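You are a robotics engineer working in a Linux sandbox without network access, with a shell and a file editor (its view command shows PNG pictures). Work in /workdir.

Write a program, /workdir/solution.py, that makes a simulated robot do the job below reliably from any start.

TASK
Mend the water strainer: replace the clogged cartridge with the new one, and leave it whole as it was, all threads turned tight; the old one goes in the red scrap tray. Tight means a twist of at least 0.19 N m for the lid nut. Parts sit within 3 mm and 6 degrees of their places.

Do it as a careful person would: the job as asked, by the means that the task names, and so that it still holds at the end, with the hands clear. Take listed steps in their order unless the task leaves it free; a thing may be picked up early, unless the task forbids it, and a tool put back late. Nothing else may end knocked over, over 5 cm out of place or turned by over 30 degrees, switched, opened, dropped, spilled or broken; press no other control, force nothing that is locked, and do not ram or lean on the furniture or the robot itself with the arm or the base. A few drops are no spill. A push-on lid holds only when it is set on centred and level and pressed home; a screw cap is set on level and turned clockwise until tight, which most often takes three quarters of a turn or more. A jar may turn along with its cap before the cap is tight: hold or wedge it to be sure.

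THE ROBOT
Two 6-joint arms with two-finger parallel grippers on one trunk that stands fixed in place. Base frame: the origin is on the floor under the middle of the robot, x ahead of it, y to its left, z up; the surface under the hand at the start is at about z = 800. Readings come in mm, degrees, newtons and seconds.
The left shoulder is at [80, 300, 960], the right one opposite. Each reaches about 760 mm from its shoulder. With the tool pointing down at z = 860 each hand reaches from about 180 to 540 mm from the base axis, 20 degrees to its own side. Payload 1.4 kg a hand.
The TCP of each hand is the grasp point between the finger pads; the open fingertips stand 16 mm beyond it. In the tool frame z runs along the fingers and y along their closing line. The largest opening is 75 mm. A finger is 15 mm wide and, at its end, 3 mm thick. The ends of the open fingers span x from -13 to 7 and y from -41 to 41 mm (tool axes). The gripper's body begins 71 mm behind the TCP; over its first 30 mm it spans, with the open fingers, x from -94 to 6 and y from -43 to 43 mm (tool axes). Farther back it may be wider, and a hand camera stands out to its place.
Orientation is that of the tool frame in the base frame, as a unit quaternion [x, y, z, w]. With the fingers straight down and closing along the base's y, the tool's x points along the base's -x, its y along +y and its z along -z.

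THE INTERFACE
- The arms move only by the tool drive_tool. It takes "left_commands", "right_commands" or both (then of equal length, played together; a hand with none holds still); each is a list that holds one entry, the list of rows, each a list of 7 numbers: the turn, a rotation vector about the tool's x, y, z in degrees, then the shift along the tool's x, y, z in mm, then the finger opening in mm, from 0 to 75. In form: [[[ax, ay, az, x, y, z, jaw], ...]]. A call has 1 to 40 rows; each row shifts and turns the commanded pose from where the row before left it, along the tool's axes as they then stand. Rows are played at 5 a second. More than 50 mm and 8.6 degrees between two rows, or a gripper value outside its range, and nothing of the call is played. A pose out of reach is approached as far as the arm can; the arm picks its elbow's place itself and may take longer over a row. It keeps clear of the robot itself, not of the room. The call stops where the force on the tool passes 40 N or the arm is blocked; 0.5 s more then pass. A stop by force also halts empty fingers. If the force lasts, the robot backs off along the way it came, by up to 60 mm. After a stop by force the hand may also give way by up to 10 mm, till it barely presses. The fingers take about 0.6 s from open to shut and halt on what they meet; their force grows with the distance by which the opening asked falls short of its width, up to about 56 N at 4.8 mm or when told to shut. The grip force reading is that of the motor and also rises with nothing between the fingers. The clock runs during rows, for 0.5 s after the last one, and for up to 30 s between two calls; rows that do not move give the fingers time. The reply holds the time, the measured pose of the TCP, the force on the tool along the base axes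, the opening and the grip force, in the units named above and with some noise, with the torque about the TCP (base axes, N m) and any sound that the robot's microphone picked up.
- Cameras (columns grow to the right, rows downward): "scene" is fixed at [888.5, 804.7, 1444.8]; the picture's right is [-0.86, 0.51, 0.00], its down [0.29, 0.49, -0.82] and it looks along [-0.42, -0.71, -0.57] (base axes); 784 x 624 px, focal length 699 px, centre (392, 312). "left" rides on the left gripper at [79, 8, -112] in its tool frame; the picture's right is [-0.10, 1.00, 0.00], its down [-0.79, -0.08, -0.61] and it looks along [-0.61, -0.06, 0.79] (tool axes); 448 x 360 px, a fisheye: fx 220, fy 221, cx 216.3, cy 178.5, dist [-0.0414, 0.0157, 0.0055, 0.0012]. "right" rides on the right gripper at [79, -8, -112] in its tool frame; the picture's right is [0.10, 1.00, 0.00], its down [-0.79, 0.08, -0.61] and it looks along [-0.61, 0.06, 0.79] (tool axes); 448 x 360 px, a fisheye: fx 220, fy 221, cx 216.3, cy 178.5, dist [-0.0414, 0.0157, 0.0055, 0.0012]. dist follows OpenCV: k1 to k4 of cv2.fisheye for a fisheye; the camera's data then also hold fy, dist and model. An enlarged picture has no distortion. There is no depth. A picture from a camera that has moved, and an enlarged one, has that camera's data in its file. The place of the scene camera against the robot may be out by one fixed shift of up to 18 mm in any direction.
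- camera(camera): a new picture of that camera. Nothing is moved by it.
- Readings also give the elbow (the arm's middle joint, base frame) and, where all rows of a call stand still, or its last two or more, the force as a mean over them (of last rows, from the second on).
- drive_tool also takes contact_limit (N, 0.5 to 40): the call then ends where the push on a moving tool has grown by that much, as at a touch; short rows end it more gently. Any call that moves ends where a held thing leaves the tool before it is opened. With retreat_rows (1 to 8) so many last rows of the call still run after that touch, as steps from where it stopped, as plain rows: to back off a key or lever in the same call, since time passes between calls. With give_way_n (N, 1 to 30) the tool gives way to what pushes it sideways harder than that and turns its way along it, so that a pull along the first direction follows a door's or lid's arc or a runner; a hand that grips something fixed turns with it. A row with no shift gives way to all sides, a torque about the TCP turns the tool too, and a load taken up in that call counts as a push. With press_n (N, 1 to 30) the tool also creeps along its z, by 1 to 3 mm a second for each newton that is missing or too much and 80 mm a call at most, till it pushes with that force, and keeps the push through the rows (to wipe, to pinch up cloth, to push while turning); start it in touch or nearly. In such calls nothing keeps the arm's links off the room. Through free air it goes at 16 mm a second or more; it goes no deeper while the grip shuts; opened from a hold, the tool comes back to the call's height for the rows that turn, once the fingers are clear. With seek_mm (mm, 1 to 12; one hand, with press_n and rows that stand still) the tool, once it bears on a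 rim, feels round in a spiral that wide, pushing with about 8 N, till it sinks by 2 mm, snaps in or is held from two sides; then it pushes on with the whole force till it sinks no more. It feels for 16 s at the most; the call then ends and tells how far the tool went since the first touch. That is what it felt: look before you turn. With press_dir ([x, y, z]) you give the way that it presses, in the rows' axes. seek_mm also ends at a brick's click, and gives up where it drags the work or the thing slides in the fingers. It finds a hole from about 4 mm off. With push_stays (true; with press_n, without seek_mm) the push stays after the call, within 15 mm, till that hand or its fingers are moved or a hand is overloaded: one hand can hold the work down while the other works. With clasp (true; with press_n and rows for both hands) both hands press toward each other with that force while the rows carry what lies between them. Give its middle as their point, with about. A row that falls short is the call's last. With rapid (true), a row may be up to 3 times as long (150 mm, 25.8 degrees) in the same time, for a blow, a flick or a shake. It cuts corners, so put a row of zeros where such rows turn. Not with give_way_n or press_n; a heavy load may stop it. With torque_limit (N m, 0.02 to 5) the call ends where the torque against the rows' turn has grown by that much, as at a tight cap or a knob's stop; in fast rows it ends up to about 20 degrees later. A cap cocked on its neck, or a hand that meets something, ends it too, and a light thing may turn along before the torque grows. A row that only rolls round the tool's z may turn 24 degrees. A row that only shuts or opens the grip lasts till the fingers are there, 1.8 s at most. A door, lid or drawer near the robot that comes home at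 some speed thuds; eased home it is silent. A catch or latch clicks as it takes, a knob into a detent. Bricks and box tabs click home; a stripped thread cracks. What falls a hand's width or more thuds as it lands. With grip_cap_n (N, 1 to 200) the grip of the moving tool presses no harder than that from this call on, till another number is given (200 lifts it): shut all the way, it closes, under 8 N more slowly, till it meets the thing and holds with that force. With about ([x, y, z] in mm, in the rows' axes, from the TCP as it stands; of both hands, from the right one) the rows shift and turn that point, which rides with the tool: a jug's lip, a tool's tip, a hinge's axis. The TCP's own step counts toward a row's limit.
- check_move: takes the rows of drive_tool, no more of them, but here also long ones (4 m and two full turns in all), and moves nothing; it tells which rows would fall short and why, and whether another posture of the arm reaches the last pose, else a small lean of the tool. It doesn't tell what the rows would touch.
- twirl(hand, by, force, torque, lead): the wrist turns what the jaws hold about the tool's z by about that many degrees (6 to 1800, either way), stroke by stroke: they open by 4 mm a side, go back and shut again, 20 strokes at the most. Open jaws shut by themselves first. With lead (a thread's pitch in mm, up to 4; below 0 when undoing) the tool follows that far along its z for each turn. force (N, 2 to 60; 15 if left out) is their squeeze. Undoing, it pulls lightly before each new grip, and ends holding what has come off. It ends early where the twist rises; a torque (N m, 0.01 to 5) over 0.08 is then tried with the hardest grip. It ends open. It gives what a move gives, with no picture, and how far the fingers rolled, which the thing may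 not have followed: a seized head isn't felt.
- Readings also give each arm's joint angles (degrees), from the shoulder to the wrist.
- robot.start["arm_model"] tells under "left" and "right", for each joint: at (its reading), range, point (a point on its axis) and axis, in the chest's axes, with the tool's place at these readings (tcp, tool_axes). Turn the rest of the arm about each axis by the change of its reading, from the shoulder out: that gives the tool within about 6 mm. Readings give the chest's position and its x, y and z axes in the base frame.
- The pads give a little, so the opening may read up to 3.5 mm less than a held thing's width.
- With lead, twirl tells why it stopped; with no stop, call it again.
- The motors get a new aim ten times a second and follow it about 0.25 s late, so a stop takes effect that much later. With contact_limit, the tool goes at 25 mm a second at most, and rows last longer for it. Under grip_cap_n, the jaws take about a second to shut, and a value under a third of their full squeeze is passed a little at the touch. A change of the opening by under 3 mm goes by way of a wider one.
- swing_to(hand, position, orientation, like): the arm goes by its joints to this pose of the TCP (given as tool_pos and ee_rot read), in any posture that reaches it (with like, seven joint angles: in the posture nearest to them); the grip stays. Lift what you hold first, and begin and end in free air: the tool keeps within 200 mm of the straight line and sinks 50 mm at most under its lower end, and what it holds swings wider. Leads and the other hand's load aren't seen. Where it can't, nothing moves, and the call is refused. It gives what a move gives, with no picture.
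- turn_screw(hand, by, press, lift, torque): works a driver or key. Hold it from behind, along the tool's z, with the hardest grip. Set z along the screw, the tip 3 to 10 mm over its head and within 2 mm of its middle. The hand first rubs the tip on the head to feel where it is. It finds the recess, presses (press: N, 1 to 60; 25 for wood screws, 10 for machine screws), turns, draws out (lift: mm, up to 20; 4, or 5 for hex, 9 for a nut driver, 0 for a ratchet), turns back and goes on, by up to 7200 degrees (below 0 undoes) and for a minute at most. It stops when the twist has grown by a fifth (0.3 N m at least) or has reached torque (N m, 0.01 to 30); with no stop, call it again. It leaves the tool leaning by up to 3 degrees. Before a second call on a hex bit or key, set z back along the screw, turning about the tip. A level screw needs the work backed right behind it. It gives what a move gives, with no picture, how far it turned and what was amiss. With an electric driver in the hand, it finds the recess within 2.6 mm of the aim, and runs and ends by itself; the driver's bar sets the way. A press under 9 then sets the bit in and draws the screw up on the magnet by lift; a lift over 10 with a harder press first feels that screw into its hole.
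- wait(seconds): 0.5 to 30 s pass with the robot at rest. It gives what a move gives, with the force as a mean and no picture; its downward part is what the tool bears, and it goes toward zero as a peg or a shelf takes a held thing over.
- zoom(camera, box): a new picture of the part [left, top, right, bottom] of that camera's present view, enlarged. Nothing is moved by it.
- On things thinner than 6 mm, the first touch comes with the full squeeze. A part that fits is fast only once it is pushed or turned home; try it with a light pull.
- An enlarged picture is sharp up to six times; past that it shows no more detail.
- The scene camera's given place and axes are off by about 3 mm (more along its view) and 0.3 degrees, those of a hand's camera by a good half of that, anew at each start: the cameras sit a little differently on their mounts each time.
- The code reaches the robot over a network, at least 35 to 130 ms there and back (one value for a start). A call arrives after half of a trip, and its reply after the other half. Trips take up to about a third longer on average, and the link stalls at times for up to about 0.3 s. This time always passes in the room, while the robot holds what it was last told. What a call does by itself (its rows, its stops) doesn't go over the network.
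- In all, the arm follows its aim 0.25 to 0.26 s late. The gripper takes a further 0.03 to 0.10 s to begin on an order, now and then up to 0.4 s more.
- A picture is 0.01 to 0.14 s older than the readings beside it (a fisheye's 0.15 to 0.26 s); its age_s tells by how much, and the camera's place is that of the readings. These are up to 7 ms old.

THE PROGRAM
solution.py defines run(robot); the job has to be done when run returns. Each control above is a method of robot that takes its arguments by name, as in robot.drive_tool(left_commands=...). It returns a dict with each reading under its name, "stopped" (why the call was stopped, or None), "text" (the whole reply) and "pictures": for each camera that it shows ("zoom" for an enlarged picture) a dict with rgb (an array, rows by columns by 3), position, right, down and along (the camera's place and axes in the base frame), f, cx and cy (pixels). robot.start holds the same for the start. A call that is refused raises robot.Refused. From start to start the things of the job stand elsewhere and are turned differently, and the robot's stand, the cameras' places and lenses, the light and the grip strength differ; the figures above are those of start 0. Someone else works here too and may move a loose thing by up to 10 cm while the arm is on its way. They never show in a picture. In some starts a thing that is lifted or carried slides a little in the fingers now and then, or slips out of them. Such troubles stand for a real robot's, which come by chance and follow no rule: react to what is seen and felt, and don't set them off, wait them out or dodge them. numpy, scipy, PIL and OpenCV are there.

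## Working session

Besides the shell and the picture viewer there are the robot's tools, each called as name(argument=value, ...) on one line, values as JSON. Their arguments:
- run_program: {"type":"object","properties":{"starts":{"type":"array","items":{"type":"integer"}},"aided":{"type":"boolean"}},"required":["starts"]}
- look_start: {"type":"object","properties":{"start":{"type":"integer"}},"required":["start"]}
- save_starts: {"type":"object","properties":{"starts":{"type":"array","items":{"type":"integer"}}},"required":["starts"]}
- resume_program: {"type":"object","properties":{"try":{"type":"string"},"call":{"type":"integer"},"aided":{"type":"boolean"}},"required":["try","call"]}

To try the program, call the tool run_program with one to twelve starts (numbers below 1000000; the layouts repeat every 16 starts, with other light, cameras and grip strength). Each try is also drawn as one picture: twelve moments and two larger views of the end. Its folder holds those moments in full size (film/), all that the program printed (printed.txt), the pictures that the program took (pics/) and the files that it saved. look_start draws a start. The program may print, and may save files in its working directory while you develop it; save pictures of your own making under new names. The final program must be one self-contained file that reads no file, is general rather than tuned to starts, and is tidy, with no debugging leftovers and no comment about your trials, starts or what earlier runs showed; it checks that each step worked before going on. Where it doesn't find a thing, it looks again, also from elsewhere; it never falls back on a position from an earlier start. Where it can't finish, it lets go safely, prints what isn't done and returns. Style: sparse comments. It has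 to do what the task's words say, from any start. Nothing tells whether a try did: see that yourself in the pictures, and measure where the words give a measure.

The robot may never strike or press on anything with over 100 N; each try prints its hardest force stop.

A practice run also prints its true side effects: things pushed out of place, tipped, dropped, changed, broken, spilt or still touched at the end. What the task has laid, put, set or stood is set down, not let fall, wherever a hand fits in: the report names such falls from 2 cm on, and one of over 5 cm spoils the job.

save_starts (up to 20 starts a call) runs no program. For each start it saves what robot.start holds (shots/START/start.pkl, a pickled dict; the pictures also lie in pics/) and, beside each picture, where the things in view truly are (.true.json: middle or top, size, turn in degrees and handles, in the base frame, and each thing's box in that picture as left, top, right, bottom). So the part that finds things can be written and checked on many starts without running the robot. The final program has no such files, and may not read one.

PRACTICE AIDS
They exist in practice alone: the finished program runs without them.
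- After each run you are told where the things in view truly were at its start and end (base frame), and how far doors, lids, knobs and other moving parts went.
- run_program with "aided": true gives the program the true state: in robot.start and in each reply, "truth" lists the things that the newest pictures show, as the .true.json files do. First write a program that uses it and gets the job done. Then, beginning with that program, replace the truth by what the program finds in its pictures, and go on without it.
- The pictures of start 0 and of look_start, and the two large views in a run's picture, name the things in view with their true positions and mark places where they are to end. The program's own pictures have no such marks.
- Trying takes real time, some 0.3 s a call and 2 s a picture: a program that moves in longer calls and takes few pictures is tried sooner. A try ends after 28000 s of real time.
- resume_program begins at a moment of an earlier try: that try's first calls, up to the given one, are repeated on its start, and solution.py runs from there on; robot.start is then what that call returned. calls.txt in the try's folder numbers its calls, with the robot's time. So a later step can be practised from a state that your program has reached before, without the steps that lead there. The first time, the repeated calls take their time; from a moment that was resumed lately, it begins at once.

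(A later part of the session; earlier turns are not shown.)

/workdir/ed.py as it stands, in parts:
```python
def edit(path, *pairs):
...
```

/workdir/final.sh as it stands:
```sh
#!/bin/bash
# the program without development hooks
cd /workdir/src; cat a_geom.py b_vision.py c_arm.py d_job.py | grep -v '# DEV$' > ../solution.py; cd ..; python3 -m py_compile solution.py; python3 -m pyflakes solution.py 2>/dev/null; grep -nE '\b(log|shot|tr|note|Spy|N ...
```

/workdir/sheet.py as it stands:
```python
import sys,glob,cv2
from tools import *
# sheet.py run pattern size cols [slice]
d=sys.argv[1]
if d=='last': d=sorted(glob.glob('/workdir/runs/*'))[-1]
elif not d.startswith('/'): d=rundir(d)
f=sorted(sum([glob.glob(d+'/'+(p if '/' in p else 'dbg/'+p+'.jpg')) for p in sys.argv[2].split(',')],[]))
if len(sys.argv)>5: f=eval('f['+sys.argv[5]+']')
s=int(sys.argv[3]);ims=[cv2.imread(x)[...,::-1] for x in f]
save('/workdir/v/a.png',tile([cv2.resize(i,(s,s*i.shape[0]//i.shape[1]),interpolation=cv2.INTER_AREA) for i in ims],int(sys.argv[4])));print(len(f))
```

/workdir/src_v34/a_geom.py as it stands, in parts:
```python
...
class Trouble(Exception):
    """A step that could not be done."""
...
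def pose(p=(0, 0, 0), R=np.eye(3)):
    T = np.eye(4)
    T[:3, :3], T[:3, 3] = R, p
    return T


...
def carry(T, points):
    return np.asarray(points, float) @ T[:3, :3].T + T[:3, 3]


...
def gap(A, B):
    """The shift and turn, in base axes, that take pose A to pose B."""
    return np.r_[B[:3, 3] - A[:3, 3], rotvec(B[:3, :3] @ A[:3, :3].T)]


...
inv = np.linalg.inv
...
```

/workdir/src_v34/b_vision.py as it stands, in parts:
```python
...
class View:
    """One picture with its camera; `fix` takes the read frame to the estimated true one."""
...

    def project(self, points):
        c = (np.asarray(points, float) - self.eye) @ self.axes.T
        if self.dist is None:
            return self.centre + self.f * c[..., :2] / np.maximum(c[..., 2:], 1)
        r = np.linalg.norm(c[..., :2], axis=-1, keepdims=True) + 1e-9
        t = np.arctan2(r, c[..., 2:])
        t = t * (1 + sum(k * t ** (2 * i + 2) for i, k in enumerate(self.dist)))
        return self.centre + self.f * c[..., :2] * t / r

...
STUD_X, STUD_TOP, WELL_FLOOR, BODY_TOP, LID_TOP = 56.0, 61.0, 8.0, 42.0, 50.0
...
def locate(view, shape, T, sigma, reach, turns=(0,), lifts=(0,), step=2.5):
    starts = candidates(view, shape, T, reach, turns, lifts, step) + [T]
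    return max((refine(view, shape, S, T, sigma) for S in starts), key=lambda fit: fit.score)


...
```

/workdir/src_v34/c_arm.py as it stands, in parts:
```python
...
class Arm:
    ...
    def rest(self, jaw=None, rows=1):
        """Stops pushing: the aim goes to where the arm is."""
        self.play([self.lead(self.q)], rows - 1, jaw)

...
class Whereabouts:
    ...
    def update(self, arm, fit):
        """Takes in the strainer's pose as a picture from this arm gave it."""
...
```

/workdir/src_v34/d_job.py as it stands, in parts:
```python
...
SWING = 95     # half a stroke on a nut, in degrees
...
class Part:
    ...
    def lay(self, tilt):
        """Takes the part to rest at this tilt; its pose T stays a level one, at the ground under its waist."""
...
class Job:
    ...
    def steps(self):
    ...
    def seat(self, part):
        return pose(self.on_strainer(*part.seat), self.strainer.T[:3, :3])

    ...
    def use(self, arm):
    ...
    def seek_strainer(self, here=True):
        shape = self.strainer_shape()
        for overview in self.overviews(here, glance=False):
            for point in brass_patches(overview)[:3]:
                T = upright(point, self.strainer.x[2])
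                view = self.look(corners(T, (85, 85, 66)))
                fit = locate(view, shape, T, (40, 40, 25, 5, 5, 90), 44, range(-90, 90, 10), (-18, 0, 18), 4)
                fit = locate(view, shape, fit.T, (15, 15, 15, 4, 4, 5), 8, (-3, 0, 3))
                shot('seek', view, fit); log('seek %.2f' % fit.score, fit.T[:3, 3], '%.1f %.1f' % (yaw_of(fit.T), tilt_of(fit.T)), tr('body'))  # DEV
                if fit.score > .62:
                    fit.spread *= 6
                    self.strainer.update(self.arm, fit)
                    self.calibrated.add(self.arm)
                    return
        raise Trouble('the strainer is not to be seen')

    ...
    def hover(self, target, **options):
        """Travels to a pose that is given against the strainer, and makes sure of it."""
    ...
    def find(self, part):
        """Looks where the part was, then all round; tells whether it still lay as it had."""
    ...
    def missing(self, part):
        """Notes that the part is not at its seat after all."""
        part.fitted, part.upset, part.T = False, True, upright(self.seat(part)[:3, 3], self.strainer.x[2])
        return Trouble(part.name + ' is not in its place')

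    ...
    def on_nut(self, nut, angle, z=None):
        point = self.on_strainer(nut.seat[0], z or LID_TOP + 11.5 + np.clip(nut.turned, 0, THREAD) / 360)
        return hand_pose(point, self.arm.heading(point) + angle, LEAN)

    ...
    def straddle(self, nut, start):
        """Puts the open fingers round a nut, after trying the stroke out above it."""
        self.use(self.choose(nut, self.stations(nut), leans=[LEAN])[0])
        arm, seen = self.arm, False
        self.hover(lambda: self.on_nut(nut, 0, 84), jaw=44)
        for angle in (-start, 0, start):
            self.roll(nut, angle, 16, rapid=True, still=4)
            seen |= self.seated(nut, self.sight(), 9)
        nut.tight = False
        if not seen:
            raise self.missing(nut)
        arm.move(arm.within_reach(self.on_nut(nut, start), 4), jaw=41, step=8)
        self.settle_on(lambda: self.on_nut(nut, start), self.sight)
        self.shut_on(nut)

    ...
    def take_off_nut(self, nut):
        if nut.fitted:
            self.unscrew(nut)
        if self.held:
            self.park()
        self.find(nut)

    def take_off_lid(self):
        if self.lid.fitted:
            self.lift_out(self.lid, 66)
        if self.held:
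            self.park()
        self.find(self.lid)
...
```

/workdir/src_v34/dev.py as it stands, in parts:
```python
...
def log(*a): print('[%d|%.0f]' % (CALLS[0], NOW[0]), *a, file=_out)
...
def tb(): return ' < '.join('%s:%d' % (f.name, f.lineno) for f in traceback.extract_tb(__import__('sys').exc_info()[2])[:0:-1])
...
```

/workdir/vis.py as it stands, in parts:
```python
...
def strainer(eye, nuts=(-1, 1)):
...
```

View /workdir/v/a.png

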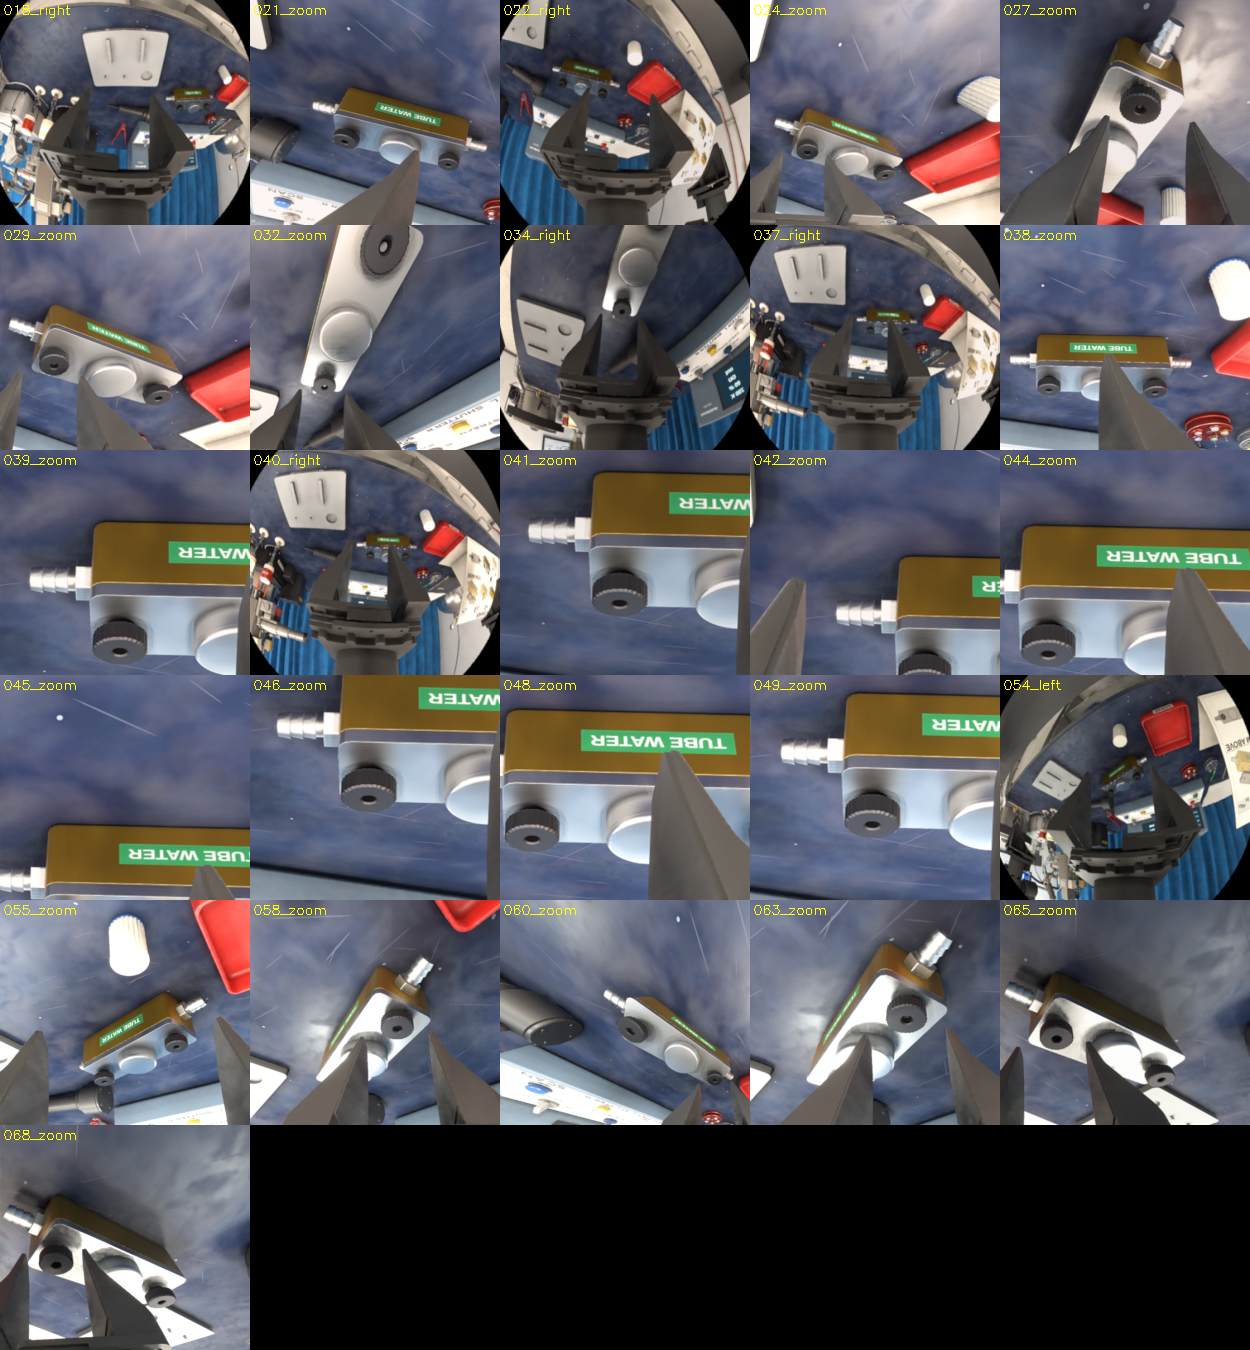

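```bash
cd /workdir && cat src/e_survey.py src/e_all.py; cat src/dev.py | cut -c1-220; cat > src/e_x9.py <<'E'
def dev_steps(job, steps):
    def first():
        try:
            job.straddle(job.nuts[0], -SWING)
        except Trouble as e:
            log('TROUBLE', repr(e), tb())
        job.arm.rest(44, 2)
    return steps[:2] + [('x', first)]
E
./mk.sh d_job.py e_x9.py
```

```text
def dev_steps(job, steps):
    def more():
        for e in (1, -1):
            arm = job.choose(job.nut_stations(e), leans=[LEAN])[0]
            job.nuts[e].T = job.free_spot(job.nuts[e], arm, job.on_strainer(e * 56, 0), [0])
        A = job.arm
        log('before', A.aim - A.q); A.resync(); log('resync', A.aim - A.q, A.reply['text'][:200])
        T = A.T
        for d in (1, -1, 1):
            A.move(shifted(T, np.array([-20, 20, 15.]) * d), learn=False); log('lag', A.aim - A.q, gap(A.T, shifted(T, np.array([-20, 20, 15.]) * d)))
        job.use(job.left)
        job.hover(lambda: hand_pose(job.on_strainer(0, 100), job.arm.heading(job.on_strainer(0, 0)), 30))
        job.find(job.tray)
    return steps[:1] + [('more', more)]
def dev_steps(job, steps): return steps

# ---- development hooks
import pickle, os, time
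np.set_printoptions(linewidth=200, suppress=True, precision=1)
_out = open('out.txt', 'w', buffering=1); _n = [0]; CALLS = [0]; TRUTH = {}; NOW = [0]
def log(*a): print('[%d|%.0f]' % (CALLS[0], NOW[0]), *a, file=_out)
def shot(tag, view, *fits):
    im = view.rgb.copy()
    cs, _ = cv2.findContours(view.mask, cv2.RETR_LIST, cv2.CHAIN_APPROX_SIMPLE); cv2.drawContours(im, cs, -1, (0, 255, 255), 1)
    for f in fits:
        for u, h in zip(f.u, f.hits):
            if np.abs(u).max() < 3000: cv2.circle(im, (int(u[0] * 16 - 8), int(u[1] * 16 - 8)), 9, (0, 255, 0) if h > .4 else (255, 0, 0), -1, cv2.LINE_AA, 4)
    cv2.putText(im, '%d %s ' % (CALLS[0], tag) + ' '.join('%.2f' % f.score for f in fits), (5, 18), 0, .6, (255, 255, 0), 2)
    os.makedirs('dbg', exist_ok=True); _n[0] += 1
    cv2.imwrite('dbg/%03d_%d_%s.jpg' % (_n[0], CALLS[0], tag), im[..., ::-1], [cv2.IMWRITE_JPEG_QUALITY, 92])
    d = {k: v for k, v in view.__dict__.items() if k != 'layers'}
    pickle.dump((d, [f.T for f in fits], dict(TRUTH)), open('dbg/%03d_%d_%s.pkl' % (_n[0], CALLS[0], tag), 'wb'))
class Spy:
    def __init__(s, robot): s._r = robot; s.start = robot.start; s.Refused = robot.Refused; s.note(robot.start)
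    def note(s, r):
        NOW[0] = r.get('t', NOW[0])
        if 'truth' in r:
            nuts = [o for o in r['truth'] if o['name'] == 'lid nut']
            TRUTH.update({o['name']: o for o in r['truth']}); TRUTH['nuts'] = nuts
    def __getattr__(s, name):
        def call(**k):
            r = getattr(s._r, name)(**k); CALLS[0] += 1; s.note(r)
            for l in r.get('text', '').split('\n'):
                if any(w in l for w in ('sound', 'thud', 'crack', 'click')): log('SOUND', l[:150])
            return r
        return call
def tr(*names):
    out = []
    for n in names:
        for o in (TRUTH.get('nuts', []) if n == 'nuts' else [TRUTH[k] for k in TRUTH if n in k and k != 'nuts' and 'centre' in TRUTH[k]]):
            out.append('%s %s y%d t%d' % (o['name'][-8:], [int(v) for v in o['centre']], o.get('yaw', 0), o.get('tilt', 0)))
    return ' | '.join(out)
import traceback
def tb(): return ' < '.join('%s:%d' % (f.name, f.lineno) for f in traceback.extract_tb(__import__('sys').exc_info()[2])[:0:-1])
def nut_truth(job, nut):
    c = job.seat(nut)[:3, 3]; n = TRUTH.get('nuts')
    if not n: return ''
    o = min(n, key=lambda o: np.hypot(*(o['centre'][:2] - c[:2]))); return '%s y%d t%d' % ([int(v) for v in o['centre']], o['yaw'], o['tilt'])
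def barepic(job, bare, T, part):
    im = np.dstack([bare * 120] * 3).astype(np.uint8)
    im[distance_from(job.strainer.T, (100, 26)) <= 0] = (0, 200, 255)
    for o in job.parts:
        if o.T is not None: im[distance_from(o.T, o.size) <= 0] = (255, 255, 255)
    im[distance_from(T, part.size) <= 0] = (0, 255, 0)
    os.makedirs('dbg', exist_ok=True); _n[0] += 1; cv2.imwrite('dbg/%03d_%d_map.jpg' % (_n[0], CALLS[0]), im[::-1, ::-1])
_notes = open('notes.pkl', 'wb')
def note(arm, q0, aims, t0, options):
    who = [f.name for f in traceback.extract_stack()[-6:-2]]
    pickle.dump(dict(call=CALLS[0], t0=t0, t=NOW[0], side=arm.side, q0=q0, aims=np.array(aims), q=arm.q, force=arm.force, torque=arm.torque, width=arm.width, jaw=arm.jaw, options=options, who=who, up=arm.lag[1].copy(), d
```

run_program(starts=[520], aided=true)

```text
start 520: the program ran to its end; ended at 43 s after 34 calls; force stops 0; side effects: none; picture: runs/035_start520/film.png
truly, at the start (base frame, mm): strainer body middle [435.0, 1.0, 830.0], turned -74.0 degrees; new cartridge middle [296.0, 61.0, 825.0], turned 32.0 degrees; strainer lid middle [435.0, 1.0, 854.0], turned -74.0 degrees; lid nut middle [419.0, 54.0, 858.0], turned -74.0 degrees; lid nut middle [450.0, -53.0, 858.0], turned -74.0 degrees; red scrap tray top [344.0, 181.0, 804.0], turned -89.0 degrees; spares board middle [355.0, -254.0, 810.0], turned -81.0 degrees; left shutter lamp middle [552.0, -423.0, 885.0], turned -90.0 degrees; tool head middle [555.0, -204.0, 825.0], turned 147.0 degrees; x-ray lamp middle [514.0, -500.0, 885.0], turned -90.0 degrees; scrap tray middle [344.0, 181.0, 815.0], turned -89.0 degrees; right shutter lamp middle [499.0, -576.0, 885.0], turned -90.0 degrees; left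 mirror knob middle [640.0, -437.0, 1039.0], turned to 0.0 degrees (shut -150.0, open 150.0); scan button middle [688.0, -100.0, 863.0], slid to -0.0 (shut 0.0, open 3.0); white sample pin middle [540.0, 234.0, 831.0], turned -90.0 degrees; red sample pin middle [560.0, 219.0, 831.0], turned -90.0 degrees
truly, at the end (base frame, mm): strainer body middle [435.0, 1.0, 830.0], turned -74.0 degrees; new cartridge middle [296.0, 61.0, 825.0], turned 32.0 degrees; strainer lid middle [435.0, 1.0, 854.0], turned -74.0 degrees; lid nut middle [419.0, 54.0, 858.0], turned -74.0 degrees; lid nut middle [450.0, -53.0, 858.0], turned -74.0 degrees; red scrap tray top [344.0, 181.0, 804.0], turned -89.0 degrees; spares board middle [355.0, -254.0, 810.0], turned -81.0 degrees; scrap tray middle [344.0, 181.0, 815.0], turned -89.0 degrees; strainer leaflet middle [376.0, 496.0, 933.0], turned -88.0 degrees; x-ray lamp middle [514.0, -500.0, 885.0], turned -90.0 degrees; left shutter lamp middle [552.0, -423.0, 885.0], turned -90.0 degrees; right shutter lamp middle [499.0, -576.0, 885.0], turned -90.0 degrees; white sample pin middle [540.0, 234.0, 831.0], turned -90.0 degrees; yellow sample pin middle [548.0, 257.0, 831.0], turned -90.0 degrees; red sample pin middle [560.0, 219.0, 831.0], turned -90.0 degrees; green sample pin middle [570.0, 329.0, 831.0], turned -90.0 degrees
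truly, parts that move: left mirror knob turns from -150 (shut) to 150 (open) degrees: 0 at the start, 0 to 0 on the way, 0 at the end; scan button slides from 0 (shut) to 3 (open) mm: -0 at the start, -0 to -0 on the way, -0 at the end; right shutter button slides from 0 (shut) to 3 (open) mm: -0 at the start, -0 to -0 on the way, -0 at the end; left shutter button slides from 0 (shut) to 3 (open) mm: -0 at the start, -0 to -0 on the way, -0 at the end; voltage dial turns from 0 (shut) to 270 (open) degrees: 270 at the start, 270 to 270 on the way, 270 at the end
The strainer is mended.
```

```bash
cd /workdir && cp final_v34.py solution.py; cut -c1-230 runs/035_start520/out.txt; python3 sheet.py /workdir/runs/035_start520 '*_seated' 420 3
```

```text
[0|0] ===== raise the hands
[2|4] ===== find the parts
[5|7] seek 0.83 [438.7  -1.9 800.9] -73.0 2.5 ner body [435, 1, 830] y-74 t0
[7|11]    sight 0.87 [-3.1 -5.   0.5 -0.9  0.5 -0.7] [-0.   0.  -0.1] [432.4   0.4 -72.7]
[10|14]    sight 0.80 [ 3.3  2.2 -0.5  0.8 -1.2  0.3] [-0.1 -0.2  0. ] [432.   -1.2 -74.2]
[12|14]    examine the tray 0 0.87 [ 0.2  5.  -2.1 -1.4  0.8  0.5] [345.7 182.9 797.9] 0
[13|14]    examine the new cartridge 0 0.95 [-0.7 -0.5  0.1  0.7  0.   0. ] [294.3  59.5 802.1] 0
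[15|18]    sight 0.81 [ 2.6  3.5 -5.4  1.1 -0.1  0.9] [-0.8 -1.  -0.4] [432.1  -2.1 -74.3]
[18|21]    sight 0.82 [ 0.9  1.2 -0.7 -0.2 -0.6 -0.2] [-1.3 -1.4 -0.6] [432.7  -1.6 -74.6]
[19|21] survey [345.7 182.9 797.9] [294.3  59.5 802.1] [432.4  -1.8 -74.6] rap tray [344, 181, 815] y-89 t0 | artridge [296, 61, 825] y32 t0 | ner body [435, 1, 830] y-74 t0
[19|21] choose right 10 15.1 2
[19|21] spot the lid [345.  -57.5] -75 55
[19|21] ===== x
[19|21] choose right 10 21.6 2
[21|24]    sight 0.84 [1.5 1.2 1.6 0.6 0.4 0.3] [-1.1 -1.4 -0.8] [432.4  -1.8 -74.6]
[23|27]    sight 0.91 [3.5 1.5 0.2 0.5 1.4 0.1] [-0.6 -1.1 -1.1] [432.4  -1.8 -74.6]
[23|27]    seated a nut 0.14 [ 0.2  0.1 -0.4 -0.   0.1  0. ] 0
[25|30]    sight 0.84 [-1.5  0.7 -0.4 -0.1  1.   0.1] [-2.4  0.2 -0.3] [432.4  -1.8 -74.6]
[25|30]    seated a nut 0.76 [-0.4  0.6 -0.2 -0.4  0.   0. ] 0
[27|33]    sight 0.84 [-1.8  0.7 -0.3 -0.8  2.1  0. ] [-2.4  0.2 -0.1] [432.4  -1.8 -74.6]
[27|33]    seated a nut 0.57 [ 0.7  0.6 -1.1 -0.2  0.2  0. ] 0
[29|36]    sight 0.86 [-1.1 -0.4  0.5 -1.   2.1  0.1] [-2.6  0.1  0.1] [432.4  -1.8 -74.6]
[29|36]    settle [-0.9 -1.2 -1.9]
[30|37] grasp a nut 23.5 [-3.8 -2.   0.4]
[34|43] end lid nut [419, 54, 858] y-74 t0 | lid nut [450, -53, 858] y-74 t0 | iner lid [435, 1, 854] y-74 t0 | ner body [435, 1, 830] y-74 t0 | artridge [296, 61, 825] y32 t0
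3
```

View /workdir/v/a.png

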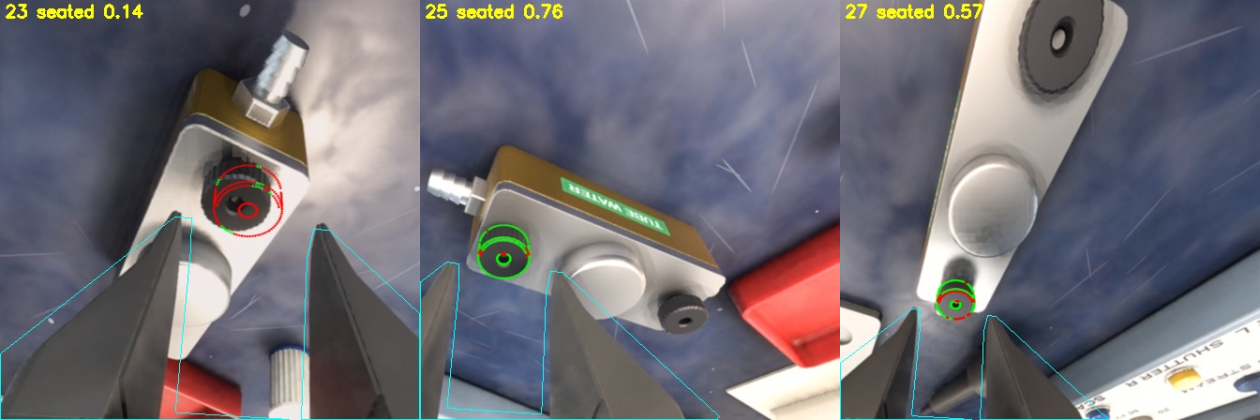

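```bash
cd /workdir && ls -d runs/029* | wc -l; ls runs/035_start520/dbg | tr '\n' ' '; cat > t43.py <<'E'
import glob,pickle,re,sys,os,numpy as np
from multiprocessing import Pool
src=''.join(open('src/'+f).read() for f in ('a_geom.py','b_vision.py'))
exec(src)
def load(p):
    d,Ts,truth=pickle.load(open(p,'rb'))
    v=View(dict(rgb=d['rgb'],position=[0,0,0],right=[1,0,0],down=[0,1,0],along=[0,0,1],f=1,cx=0,cy=0)); v.__dict__.update(d)
    return v,Ts
def one(run):
    out=[]
    fs=sorted(glob.glob(run+'/dbg/*.pkl'))
    lines=[l for l in open(run+'/out.txt') if 'seated' in l]
    k=-1
    for a,b in zip(fs,fs[1:]):
        if not b.endswith('seated.pkl'): continue
        k+=1
        if not a.endswith('_s.pkl') or 'cartridge' in lines[k]: continue
        v,(S,)=load(a); _,(N,)=load(b)
        old=float(re.search(r'(\d\.\d\d) \[',lines[k]).group(1))
        if 'lid' in lines[k]:
            T=S@pose([0,0,BODY_TOP]); f=locate(v,lid_shape,T,[.7]*6,1,step=1); kind='lid'
        else:
            x=np.sign(carry(inv(S),N[:3,3])[0])*STUD_X
            T=S@pose([x,0,LID_TOP]); f=locate(v,nut_shape,T@pose([0,0,2]),(.7,.7,4,1,1,1),1,lifts=(-2,0,2),step=1)
            kind='nut%d'%(abs(float(lines[k].split()[-1]))>1000)
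        g=[float(x) for x in re.findall(r'-?\d+\.\d*',lines[k].split('[')[2].split(']')[0])]
        out.append((kind,old,f.score,g[2],(inv(T)@f.T)[2,3],os.path.basename(run),os.path.basename(b)))
    return out
if __name__=='__main__':
    R=sum(Pool(4).map(one,sorted(glob.glob('runs/029*')+glob.glob('runs/035*')+glob.glob('runs/030*'))),[])
    for kind in ('lid','nut0','nut1'):
        A=np.array([r[1:5] for r in R if r[0]==kind]); print(kind,len(A))
        for j,n in enumerate(('old score','new score','old dz','new dz')): print('  ',n,np.percentile(A[:,j],[0,2,10,50,90,98,100]).round(2))
    for r in R:
        if r[2]<.5: print(r[0],np.round(r[1:5],2),*r[5:])
E
nproc; time OMP_NUM_THREADS=1 python3 t43.py
```

```text
12
001_4_over.jpg 001_4_over.pkl 002_5_seek.jpg 002_5_seek.pkl 003_7_s.jpg 003_7_s.pkl 004_10_s.jpg 004_10_s.pkl 005_11_over.jpg 005_11_over.pkl 006_12_ex.jpg 006_12_ex.pkl 007_13_ex.jpg 007_13_ex.pkl 008_15_s.jpg 008_15_s.pkl 009_16_over.jpg 009_16_over.pkl 010_18_s.jpg 010_18_s.pkl 011_19_over.jpg 011_19_over.pkl 012_19_map.jpg 013_21_s.jpg 013_21_s.pkl 014_23_s.jpg 014_23_s.pkl 015_23_seated.jpg 015_23_seated.pkl 016_25_s.jpg 016_25_s.pkl 017_25_seated.jpg 017_25_seated.pkl 018_27_s.jpg 018_27_s.pkl 019_27_seated.jpg 019_27_seated.pkl 020_29_s.jpg 020_29_s.pkl 2
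lid 14
   old score [0.42 0.44 0.54 0.7  0.74 0.75 0.75]
   new score [0.7  0.71 0.72 0.77 0.8  0.8  0.81]
   old dz [-1.4  -1.35 -1.17 -0.9  -0.19 -0.1  -0.1 ]
   new dz [-0.07 -0.06 -0.06 -0.03  0.02  0.04  0.05]
nut0 150
   old score [0.13 0.27 0.57 0.69 0.79 0.83 0.84]
   new score [0.5  0.55 0.61 0.71 0.82 0.84 0.86]
   old dz [-3.5  -2.3  -1.1   0.4   2.    3.12  5.  ]
   new dz [-0.78 -0.46 -0.18  0.22  1.23  1.66  3.28]
nut1 69
   old score [0.51 0.54 0.59 0.69 0.83 0.85 0.86]
   new score [0.55 0.55 0.6  0.72 0.83 0.86 0.87]
   old dz [2.1  2.64 2.9  4.2  5.32 6.1  6.4 ]
   new dz [2.08 2.64 3.2  4.25 5.33 5.83 5.91]
real	0m13.707s
user	0m25.239s
sys	0m0.990s
```

```bash
cd /workdir && python3 - <<'E'
from ed import edit
edit('b_vision.py', """    def project(self, points):
""", """    def shift(self, T):
        self.eye, self.axes = carry(T, self.eye), self.axes @ T[:3, :3].T

    def project(self, points):
""")
edit('d_job.py', """            self.strainer.update(self.arm, fit)
            return view
""", """            self.strainer.update(self.arm, fit)
            view.shift(self.strainer.T @ inv(fit.T))
            return view
""",
"        arm, seen = self.arm, False\n", "        arm, seen = self.arm, nut.tight\n",
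"""        self.find(nut)

""", """        self.find(nut)
        if np.linalg.norm(gap(nut.T, self.seat(nut))[:2]) < 12:
            nut.T, nut.fitted, nut.upset = None, True, False
            nut.lay(0)
            raise Trouble('a nut is still on its stud')

""")
E
diff -r src_v34 src | grep -v "^Only"; cat > src/e_x9.py <<'E'
def dev_steps(job, steps):
    real, n = job.straddle, [0]
    def straddle(nut, start):
        n[0] += 1
        if n[0] == 1:
            job.use(job.right); job.hover(lambda: job.on_nut(nut, 0, 84), jaw=44)
            nut.tight = False
            raise job.missing(nut)
        return real(nut, start)
    job.straddle = straddle
    return steps
E
./mk.sh d_job.py e_all.py; python3 mock.py 8 | tail -2 | cut -c1-250; ./mk.sh d_job.py e_x9.py
```

```text
diff -r src_v34/b_vision.py src/b_vision.py
28a29,31
>     def shift(self, T):
>         self.eye, self.axes = carry(T, self.eye), self.axes @ T[:3, :3].T
> 
diff -r src_v34/d_job.py src/d_job.py
234a235
>             view.shift(self.strainer.T @ inv(fit.T))
770c771
<         arm, seen = self.arm, False
---
>         arm, seen = self.arm, nut.tight
884a886,889
>         if np.linalg.norm(gap(nut.T, self.seat(nut))[:2]) < 12:
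>             nut.T, nut.fitted, nut.upset = None, True, False
>             nut.lay(0)
>             raise Trouble('a nut is still on its stud')
The strainer is mended.
8 t 689 calls 445 leaflet 99 {-1: [np.float64(-1.0), np.float64(-28.320619772464767)], 1: [np.float64(1.0), np.float64(-28.39326260231877)]} {'lid': [-0.0, 0.0, 42.0], 'old': [13.0, -2.0, 4.0], 'new': [-0.0, 0.0, 8.0], 1: [56.0, 0.0, 50.0], -1: [-56.
```

run_program(starts=[520], aided=true)

```text
start 520: the program ran to its end; ended at 736 s after 430 calls; force stops 0; side effects: none; picture: runs/036_start520/film.png
truly, at the start (base frame, mm): strainer body middle [435.0, 1.0, 830.0], turned -74.0 degrees; new cartridge middle [296.0, 61.0, 825.0], turned 32.0 degrees; strainer lid middle [435.0, 1.0, 854.0], turned -74.0 degrees; lid nut middle [419.0, 54.0, 858.0], turned -74.0 degrees; lid nut middle [450.0, -53.0, 858.0], turned -74.0 degrees; red scrap tray top [344.0, 181.0, 804.0], turned -89.0 degrees; spares board middle [355.0, -254.0, 810.0], turned -81.0 degrees; left shutter lamp middle [552.0, -423.0, 885.0], turned -90.0 degrees; tool head middle [555.0, -204.0, 825.0], turned 147.0 degrees; x-ray lamp middle [514.0, -500.0, 885.0], turned -90.0 degrees; scrap tray middle [344.0, 181.0, 815.0], turned -89.0 degrees; right shutter lamp middle [499.0, -576.0, 885.0], turned -90.0 degrees; left mirror knob middle [640.0, -437.0, 1039.0], turned to 0.0 degrees (shut -150.0, open 150.0); scan button middle [688.0, -100.0, 863.0], slid to -0.0 (shut 0.0, open 3.0); white sample pin middle [540.0, 234.0, 831.0], turned -90.0 degrees; red sample pin middle [560.0, 219.0, 831.0], turned -90.0 degrees
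truly, at the end (base frame, mm): strainer body middle [435.0, 1.0, 830.0], turned -74.0 degrees; new cartridge middle [434.0, 1.0, 833.0], turned 55.0 degrees; strainer lid middle [434.0, 1.0, 854.0], turned -74.0 degrees; lid nut middle [419.0, 54.0, 858.0], turned -96.0 degrees; lid nut middle [450.0, -53.0, 858.0], turned -140.0 degrees; clogged cartridge middle [339.0, 174.0, 829.0], turned -47.0 degrees; red scrap tray top [344.0, 181.0, 804.0], turned -89.0 degrees; spares board middle [355.0, -254.0, 810.0], turned -81.0 degrees; scrap tray middle [344.0, 181.0, 815.0], turned -89.0 degrees; strainer leaflet middle [376.0, 496.0, 933.0], turned -88.0 degrees; x-ray lamp middle [514.0, -500.0, 885.0], turned -90.0 degrees; left shutter lamp middle [552.0, -423.0, 885.0], turned -90.0 degrees; right shutter lamp middle [499.0, -576.0, 885.0], turned -90.0 degrees; white sample pin middle [540.0, 234.0, 831.0], turned -90.0 degrees; yellow sample pin middle [548.0, 257.0, 831.0], turned -90.0 degrees; red sample pin middle [560.0, 219.0, 831.0], turned -90.0 degrees
truly, parts that move: left mirror knob turns from -150 (shut) to 150 (open) degrees: 0 at the start, 0 to 0 on the way, 0 at the end; scan button slides from 0 (shut) to 3 (open) mm: -0 at the start, -0 to -0 on the way, -0 at the end; right shutter button slides from 0 (shut) to 3 (open) mm: -0 at the start, -0 to -0 on the way, -0 at the end; left shutter button slides from 0 (shut) to 3 (open) mm: -0 at the start, -0 to -0 on the way, -0 at the end; voltage dial turns from 0 (shut) to 270 (open) degrees: 270 at the start, 270 to 270 on the way, 270 at the end
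A nut is down on the lid, tight at 0.38 N m.
A nut is down on the lid, tight at 0.40 N m.
The strainer is mended.
```

```bash
cd /workdir && grep -E "TROUBLE|FOUND|seated|=====|LOST" runs/036_start520/out.txt | cut -c1-170 | head -50; ./final.sh; diff final_v34.py solution.py
```

```text
[0|0] ===== raise the hands
[2|4] ===== find the parts
[19|22] ===== take off the first nut
[21|25] TROUBLE Trouble('a nut is not in its place') straddle:1938 < unscrew:1713 < take_off_nut:1794 < <lambda>:998
[33|26] FOUND a nut 0 [448.  -54.7 848.1] -0 lid nut [450, -53, 858] y-74 t0 | lid nut [419, 54, 858] y-74 t0 | lid nut [450, -53, 858] y-74 t0
[33|26] TROUBLE Trouble('a nut is still on its stud') take_off_nut:1801 < <lambda>:998
[40|52]    seated a nut 0.82 [ 0.1  0.1 -0.1 -0.2  0.   0. ] 0
[42|55]    seated a nut 0.78 [-0.   0.   0.3 -0.1  0.1  0. ] 0
[44|58]    seated a nut 0.56 [-0.1 -0.  -0.2  0.  -0.1 -0. ] 0
[96|175] ===== take off the second nut
[105|188]    seated a nut 0.71 [ 0.2 -0.1 -0.3 -0.   0.1 -0. ] 0
[107|191]    seated a nut 0.75 [-0.1  0.1  0.  -0.1 -0.2 -0. ] 0
[109|194]    seated a nut 0.69 [-0.1 -0.1  0.3  0.  -0.2 -0. ] 0
[161|308] ===== take off the lid
[185|340] ===== scrap the old cartridge
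[205|366] ===== fit the new cartridge
[231|398]    seated the new cartridge [ 66.9   0.1   0.   -0.    0.  -66.9]
[231|398] ===== put the lid back
[257|429]    seated the lid 0.76 [-0.   0.  -0.1  0.1  0.2  0.1] 0
[257|429] ===== screw on the second nut
[285|463]    seated a nut 0.66 [ 0.2 -0.6  4.5  0.2  0.   0. ] 1440
[287|466]    seated a nut 0.72 [ 0.1 -0.1  4.8  0.   0.1 -0. ] 1440
[289|468]    seated a nut 0.69 [ 0.5 -0.2  3.3  0.1  0.3 -0. ] 1440
[341|576]    seated a nut 0.63 [ 0.3  0.1  1.1 -0.1  0.   0. ] 0
[341|576] ===== screw on the first nut
[369|614]    seated a nut 0.55 [-0.1 -0.2  3.8  0.  -0.1 -0. ] 1440
[371|617]    seated a nut 0.80 [ 0.4 -0.3  3.7  0.1  0.3  0. ] 1440
[373|620]    seated a nut 0.84 [-0.1 -0.   3.3  0.1  0.1  0. ] 1440
[428|732]    seated a nut 0.70 [ 0.1  0.5  0.1 -0.2  0.1 -0. ] 0
 1834 10363 83964 solution.py
151a152,154
>     def shift(self, T):
>         self.eye, self.axes = carry(T, self.eye), self.axes @ T[:3, :3].T
> 
1077a1081
>             view.shift(self.strainer.T @ inv(fit.T))
1596c1600
<         arm, seen = self.arm, False
---
>         arm, seen = self.arm, nut.tight
1706a1711,1714
>         if np.linalg.norm(gap(nut.T, self.seat(nut))[:2]) < 12:
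>             nut.T, nut.fitted, nut.upset = None, True, False
>             nut.lay(0)
>             raise Trouble('a nut is still on its stud')
```

```bash
cd /workdir && cp solution.py final_v37.py && cp -r src src_v37 && grep -c "DEV" solution.py; tail -14 solution.py
```

```text
0
                print('While clearing away:', error)


def run(robot):
    job = Job(robot)
    steps = job.steps()
    for k, (name, step) in enumerate(steps):
        trouble = job.attempt(step)
        if trouble:
            print('Stopped: %s. Not done: %s.' % (trouble, ', '.join(name for name, _ in steps[k:])))
            break
    else:
        print('The strainer is mended.')
    job.leave()
```

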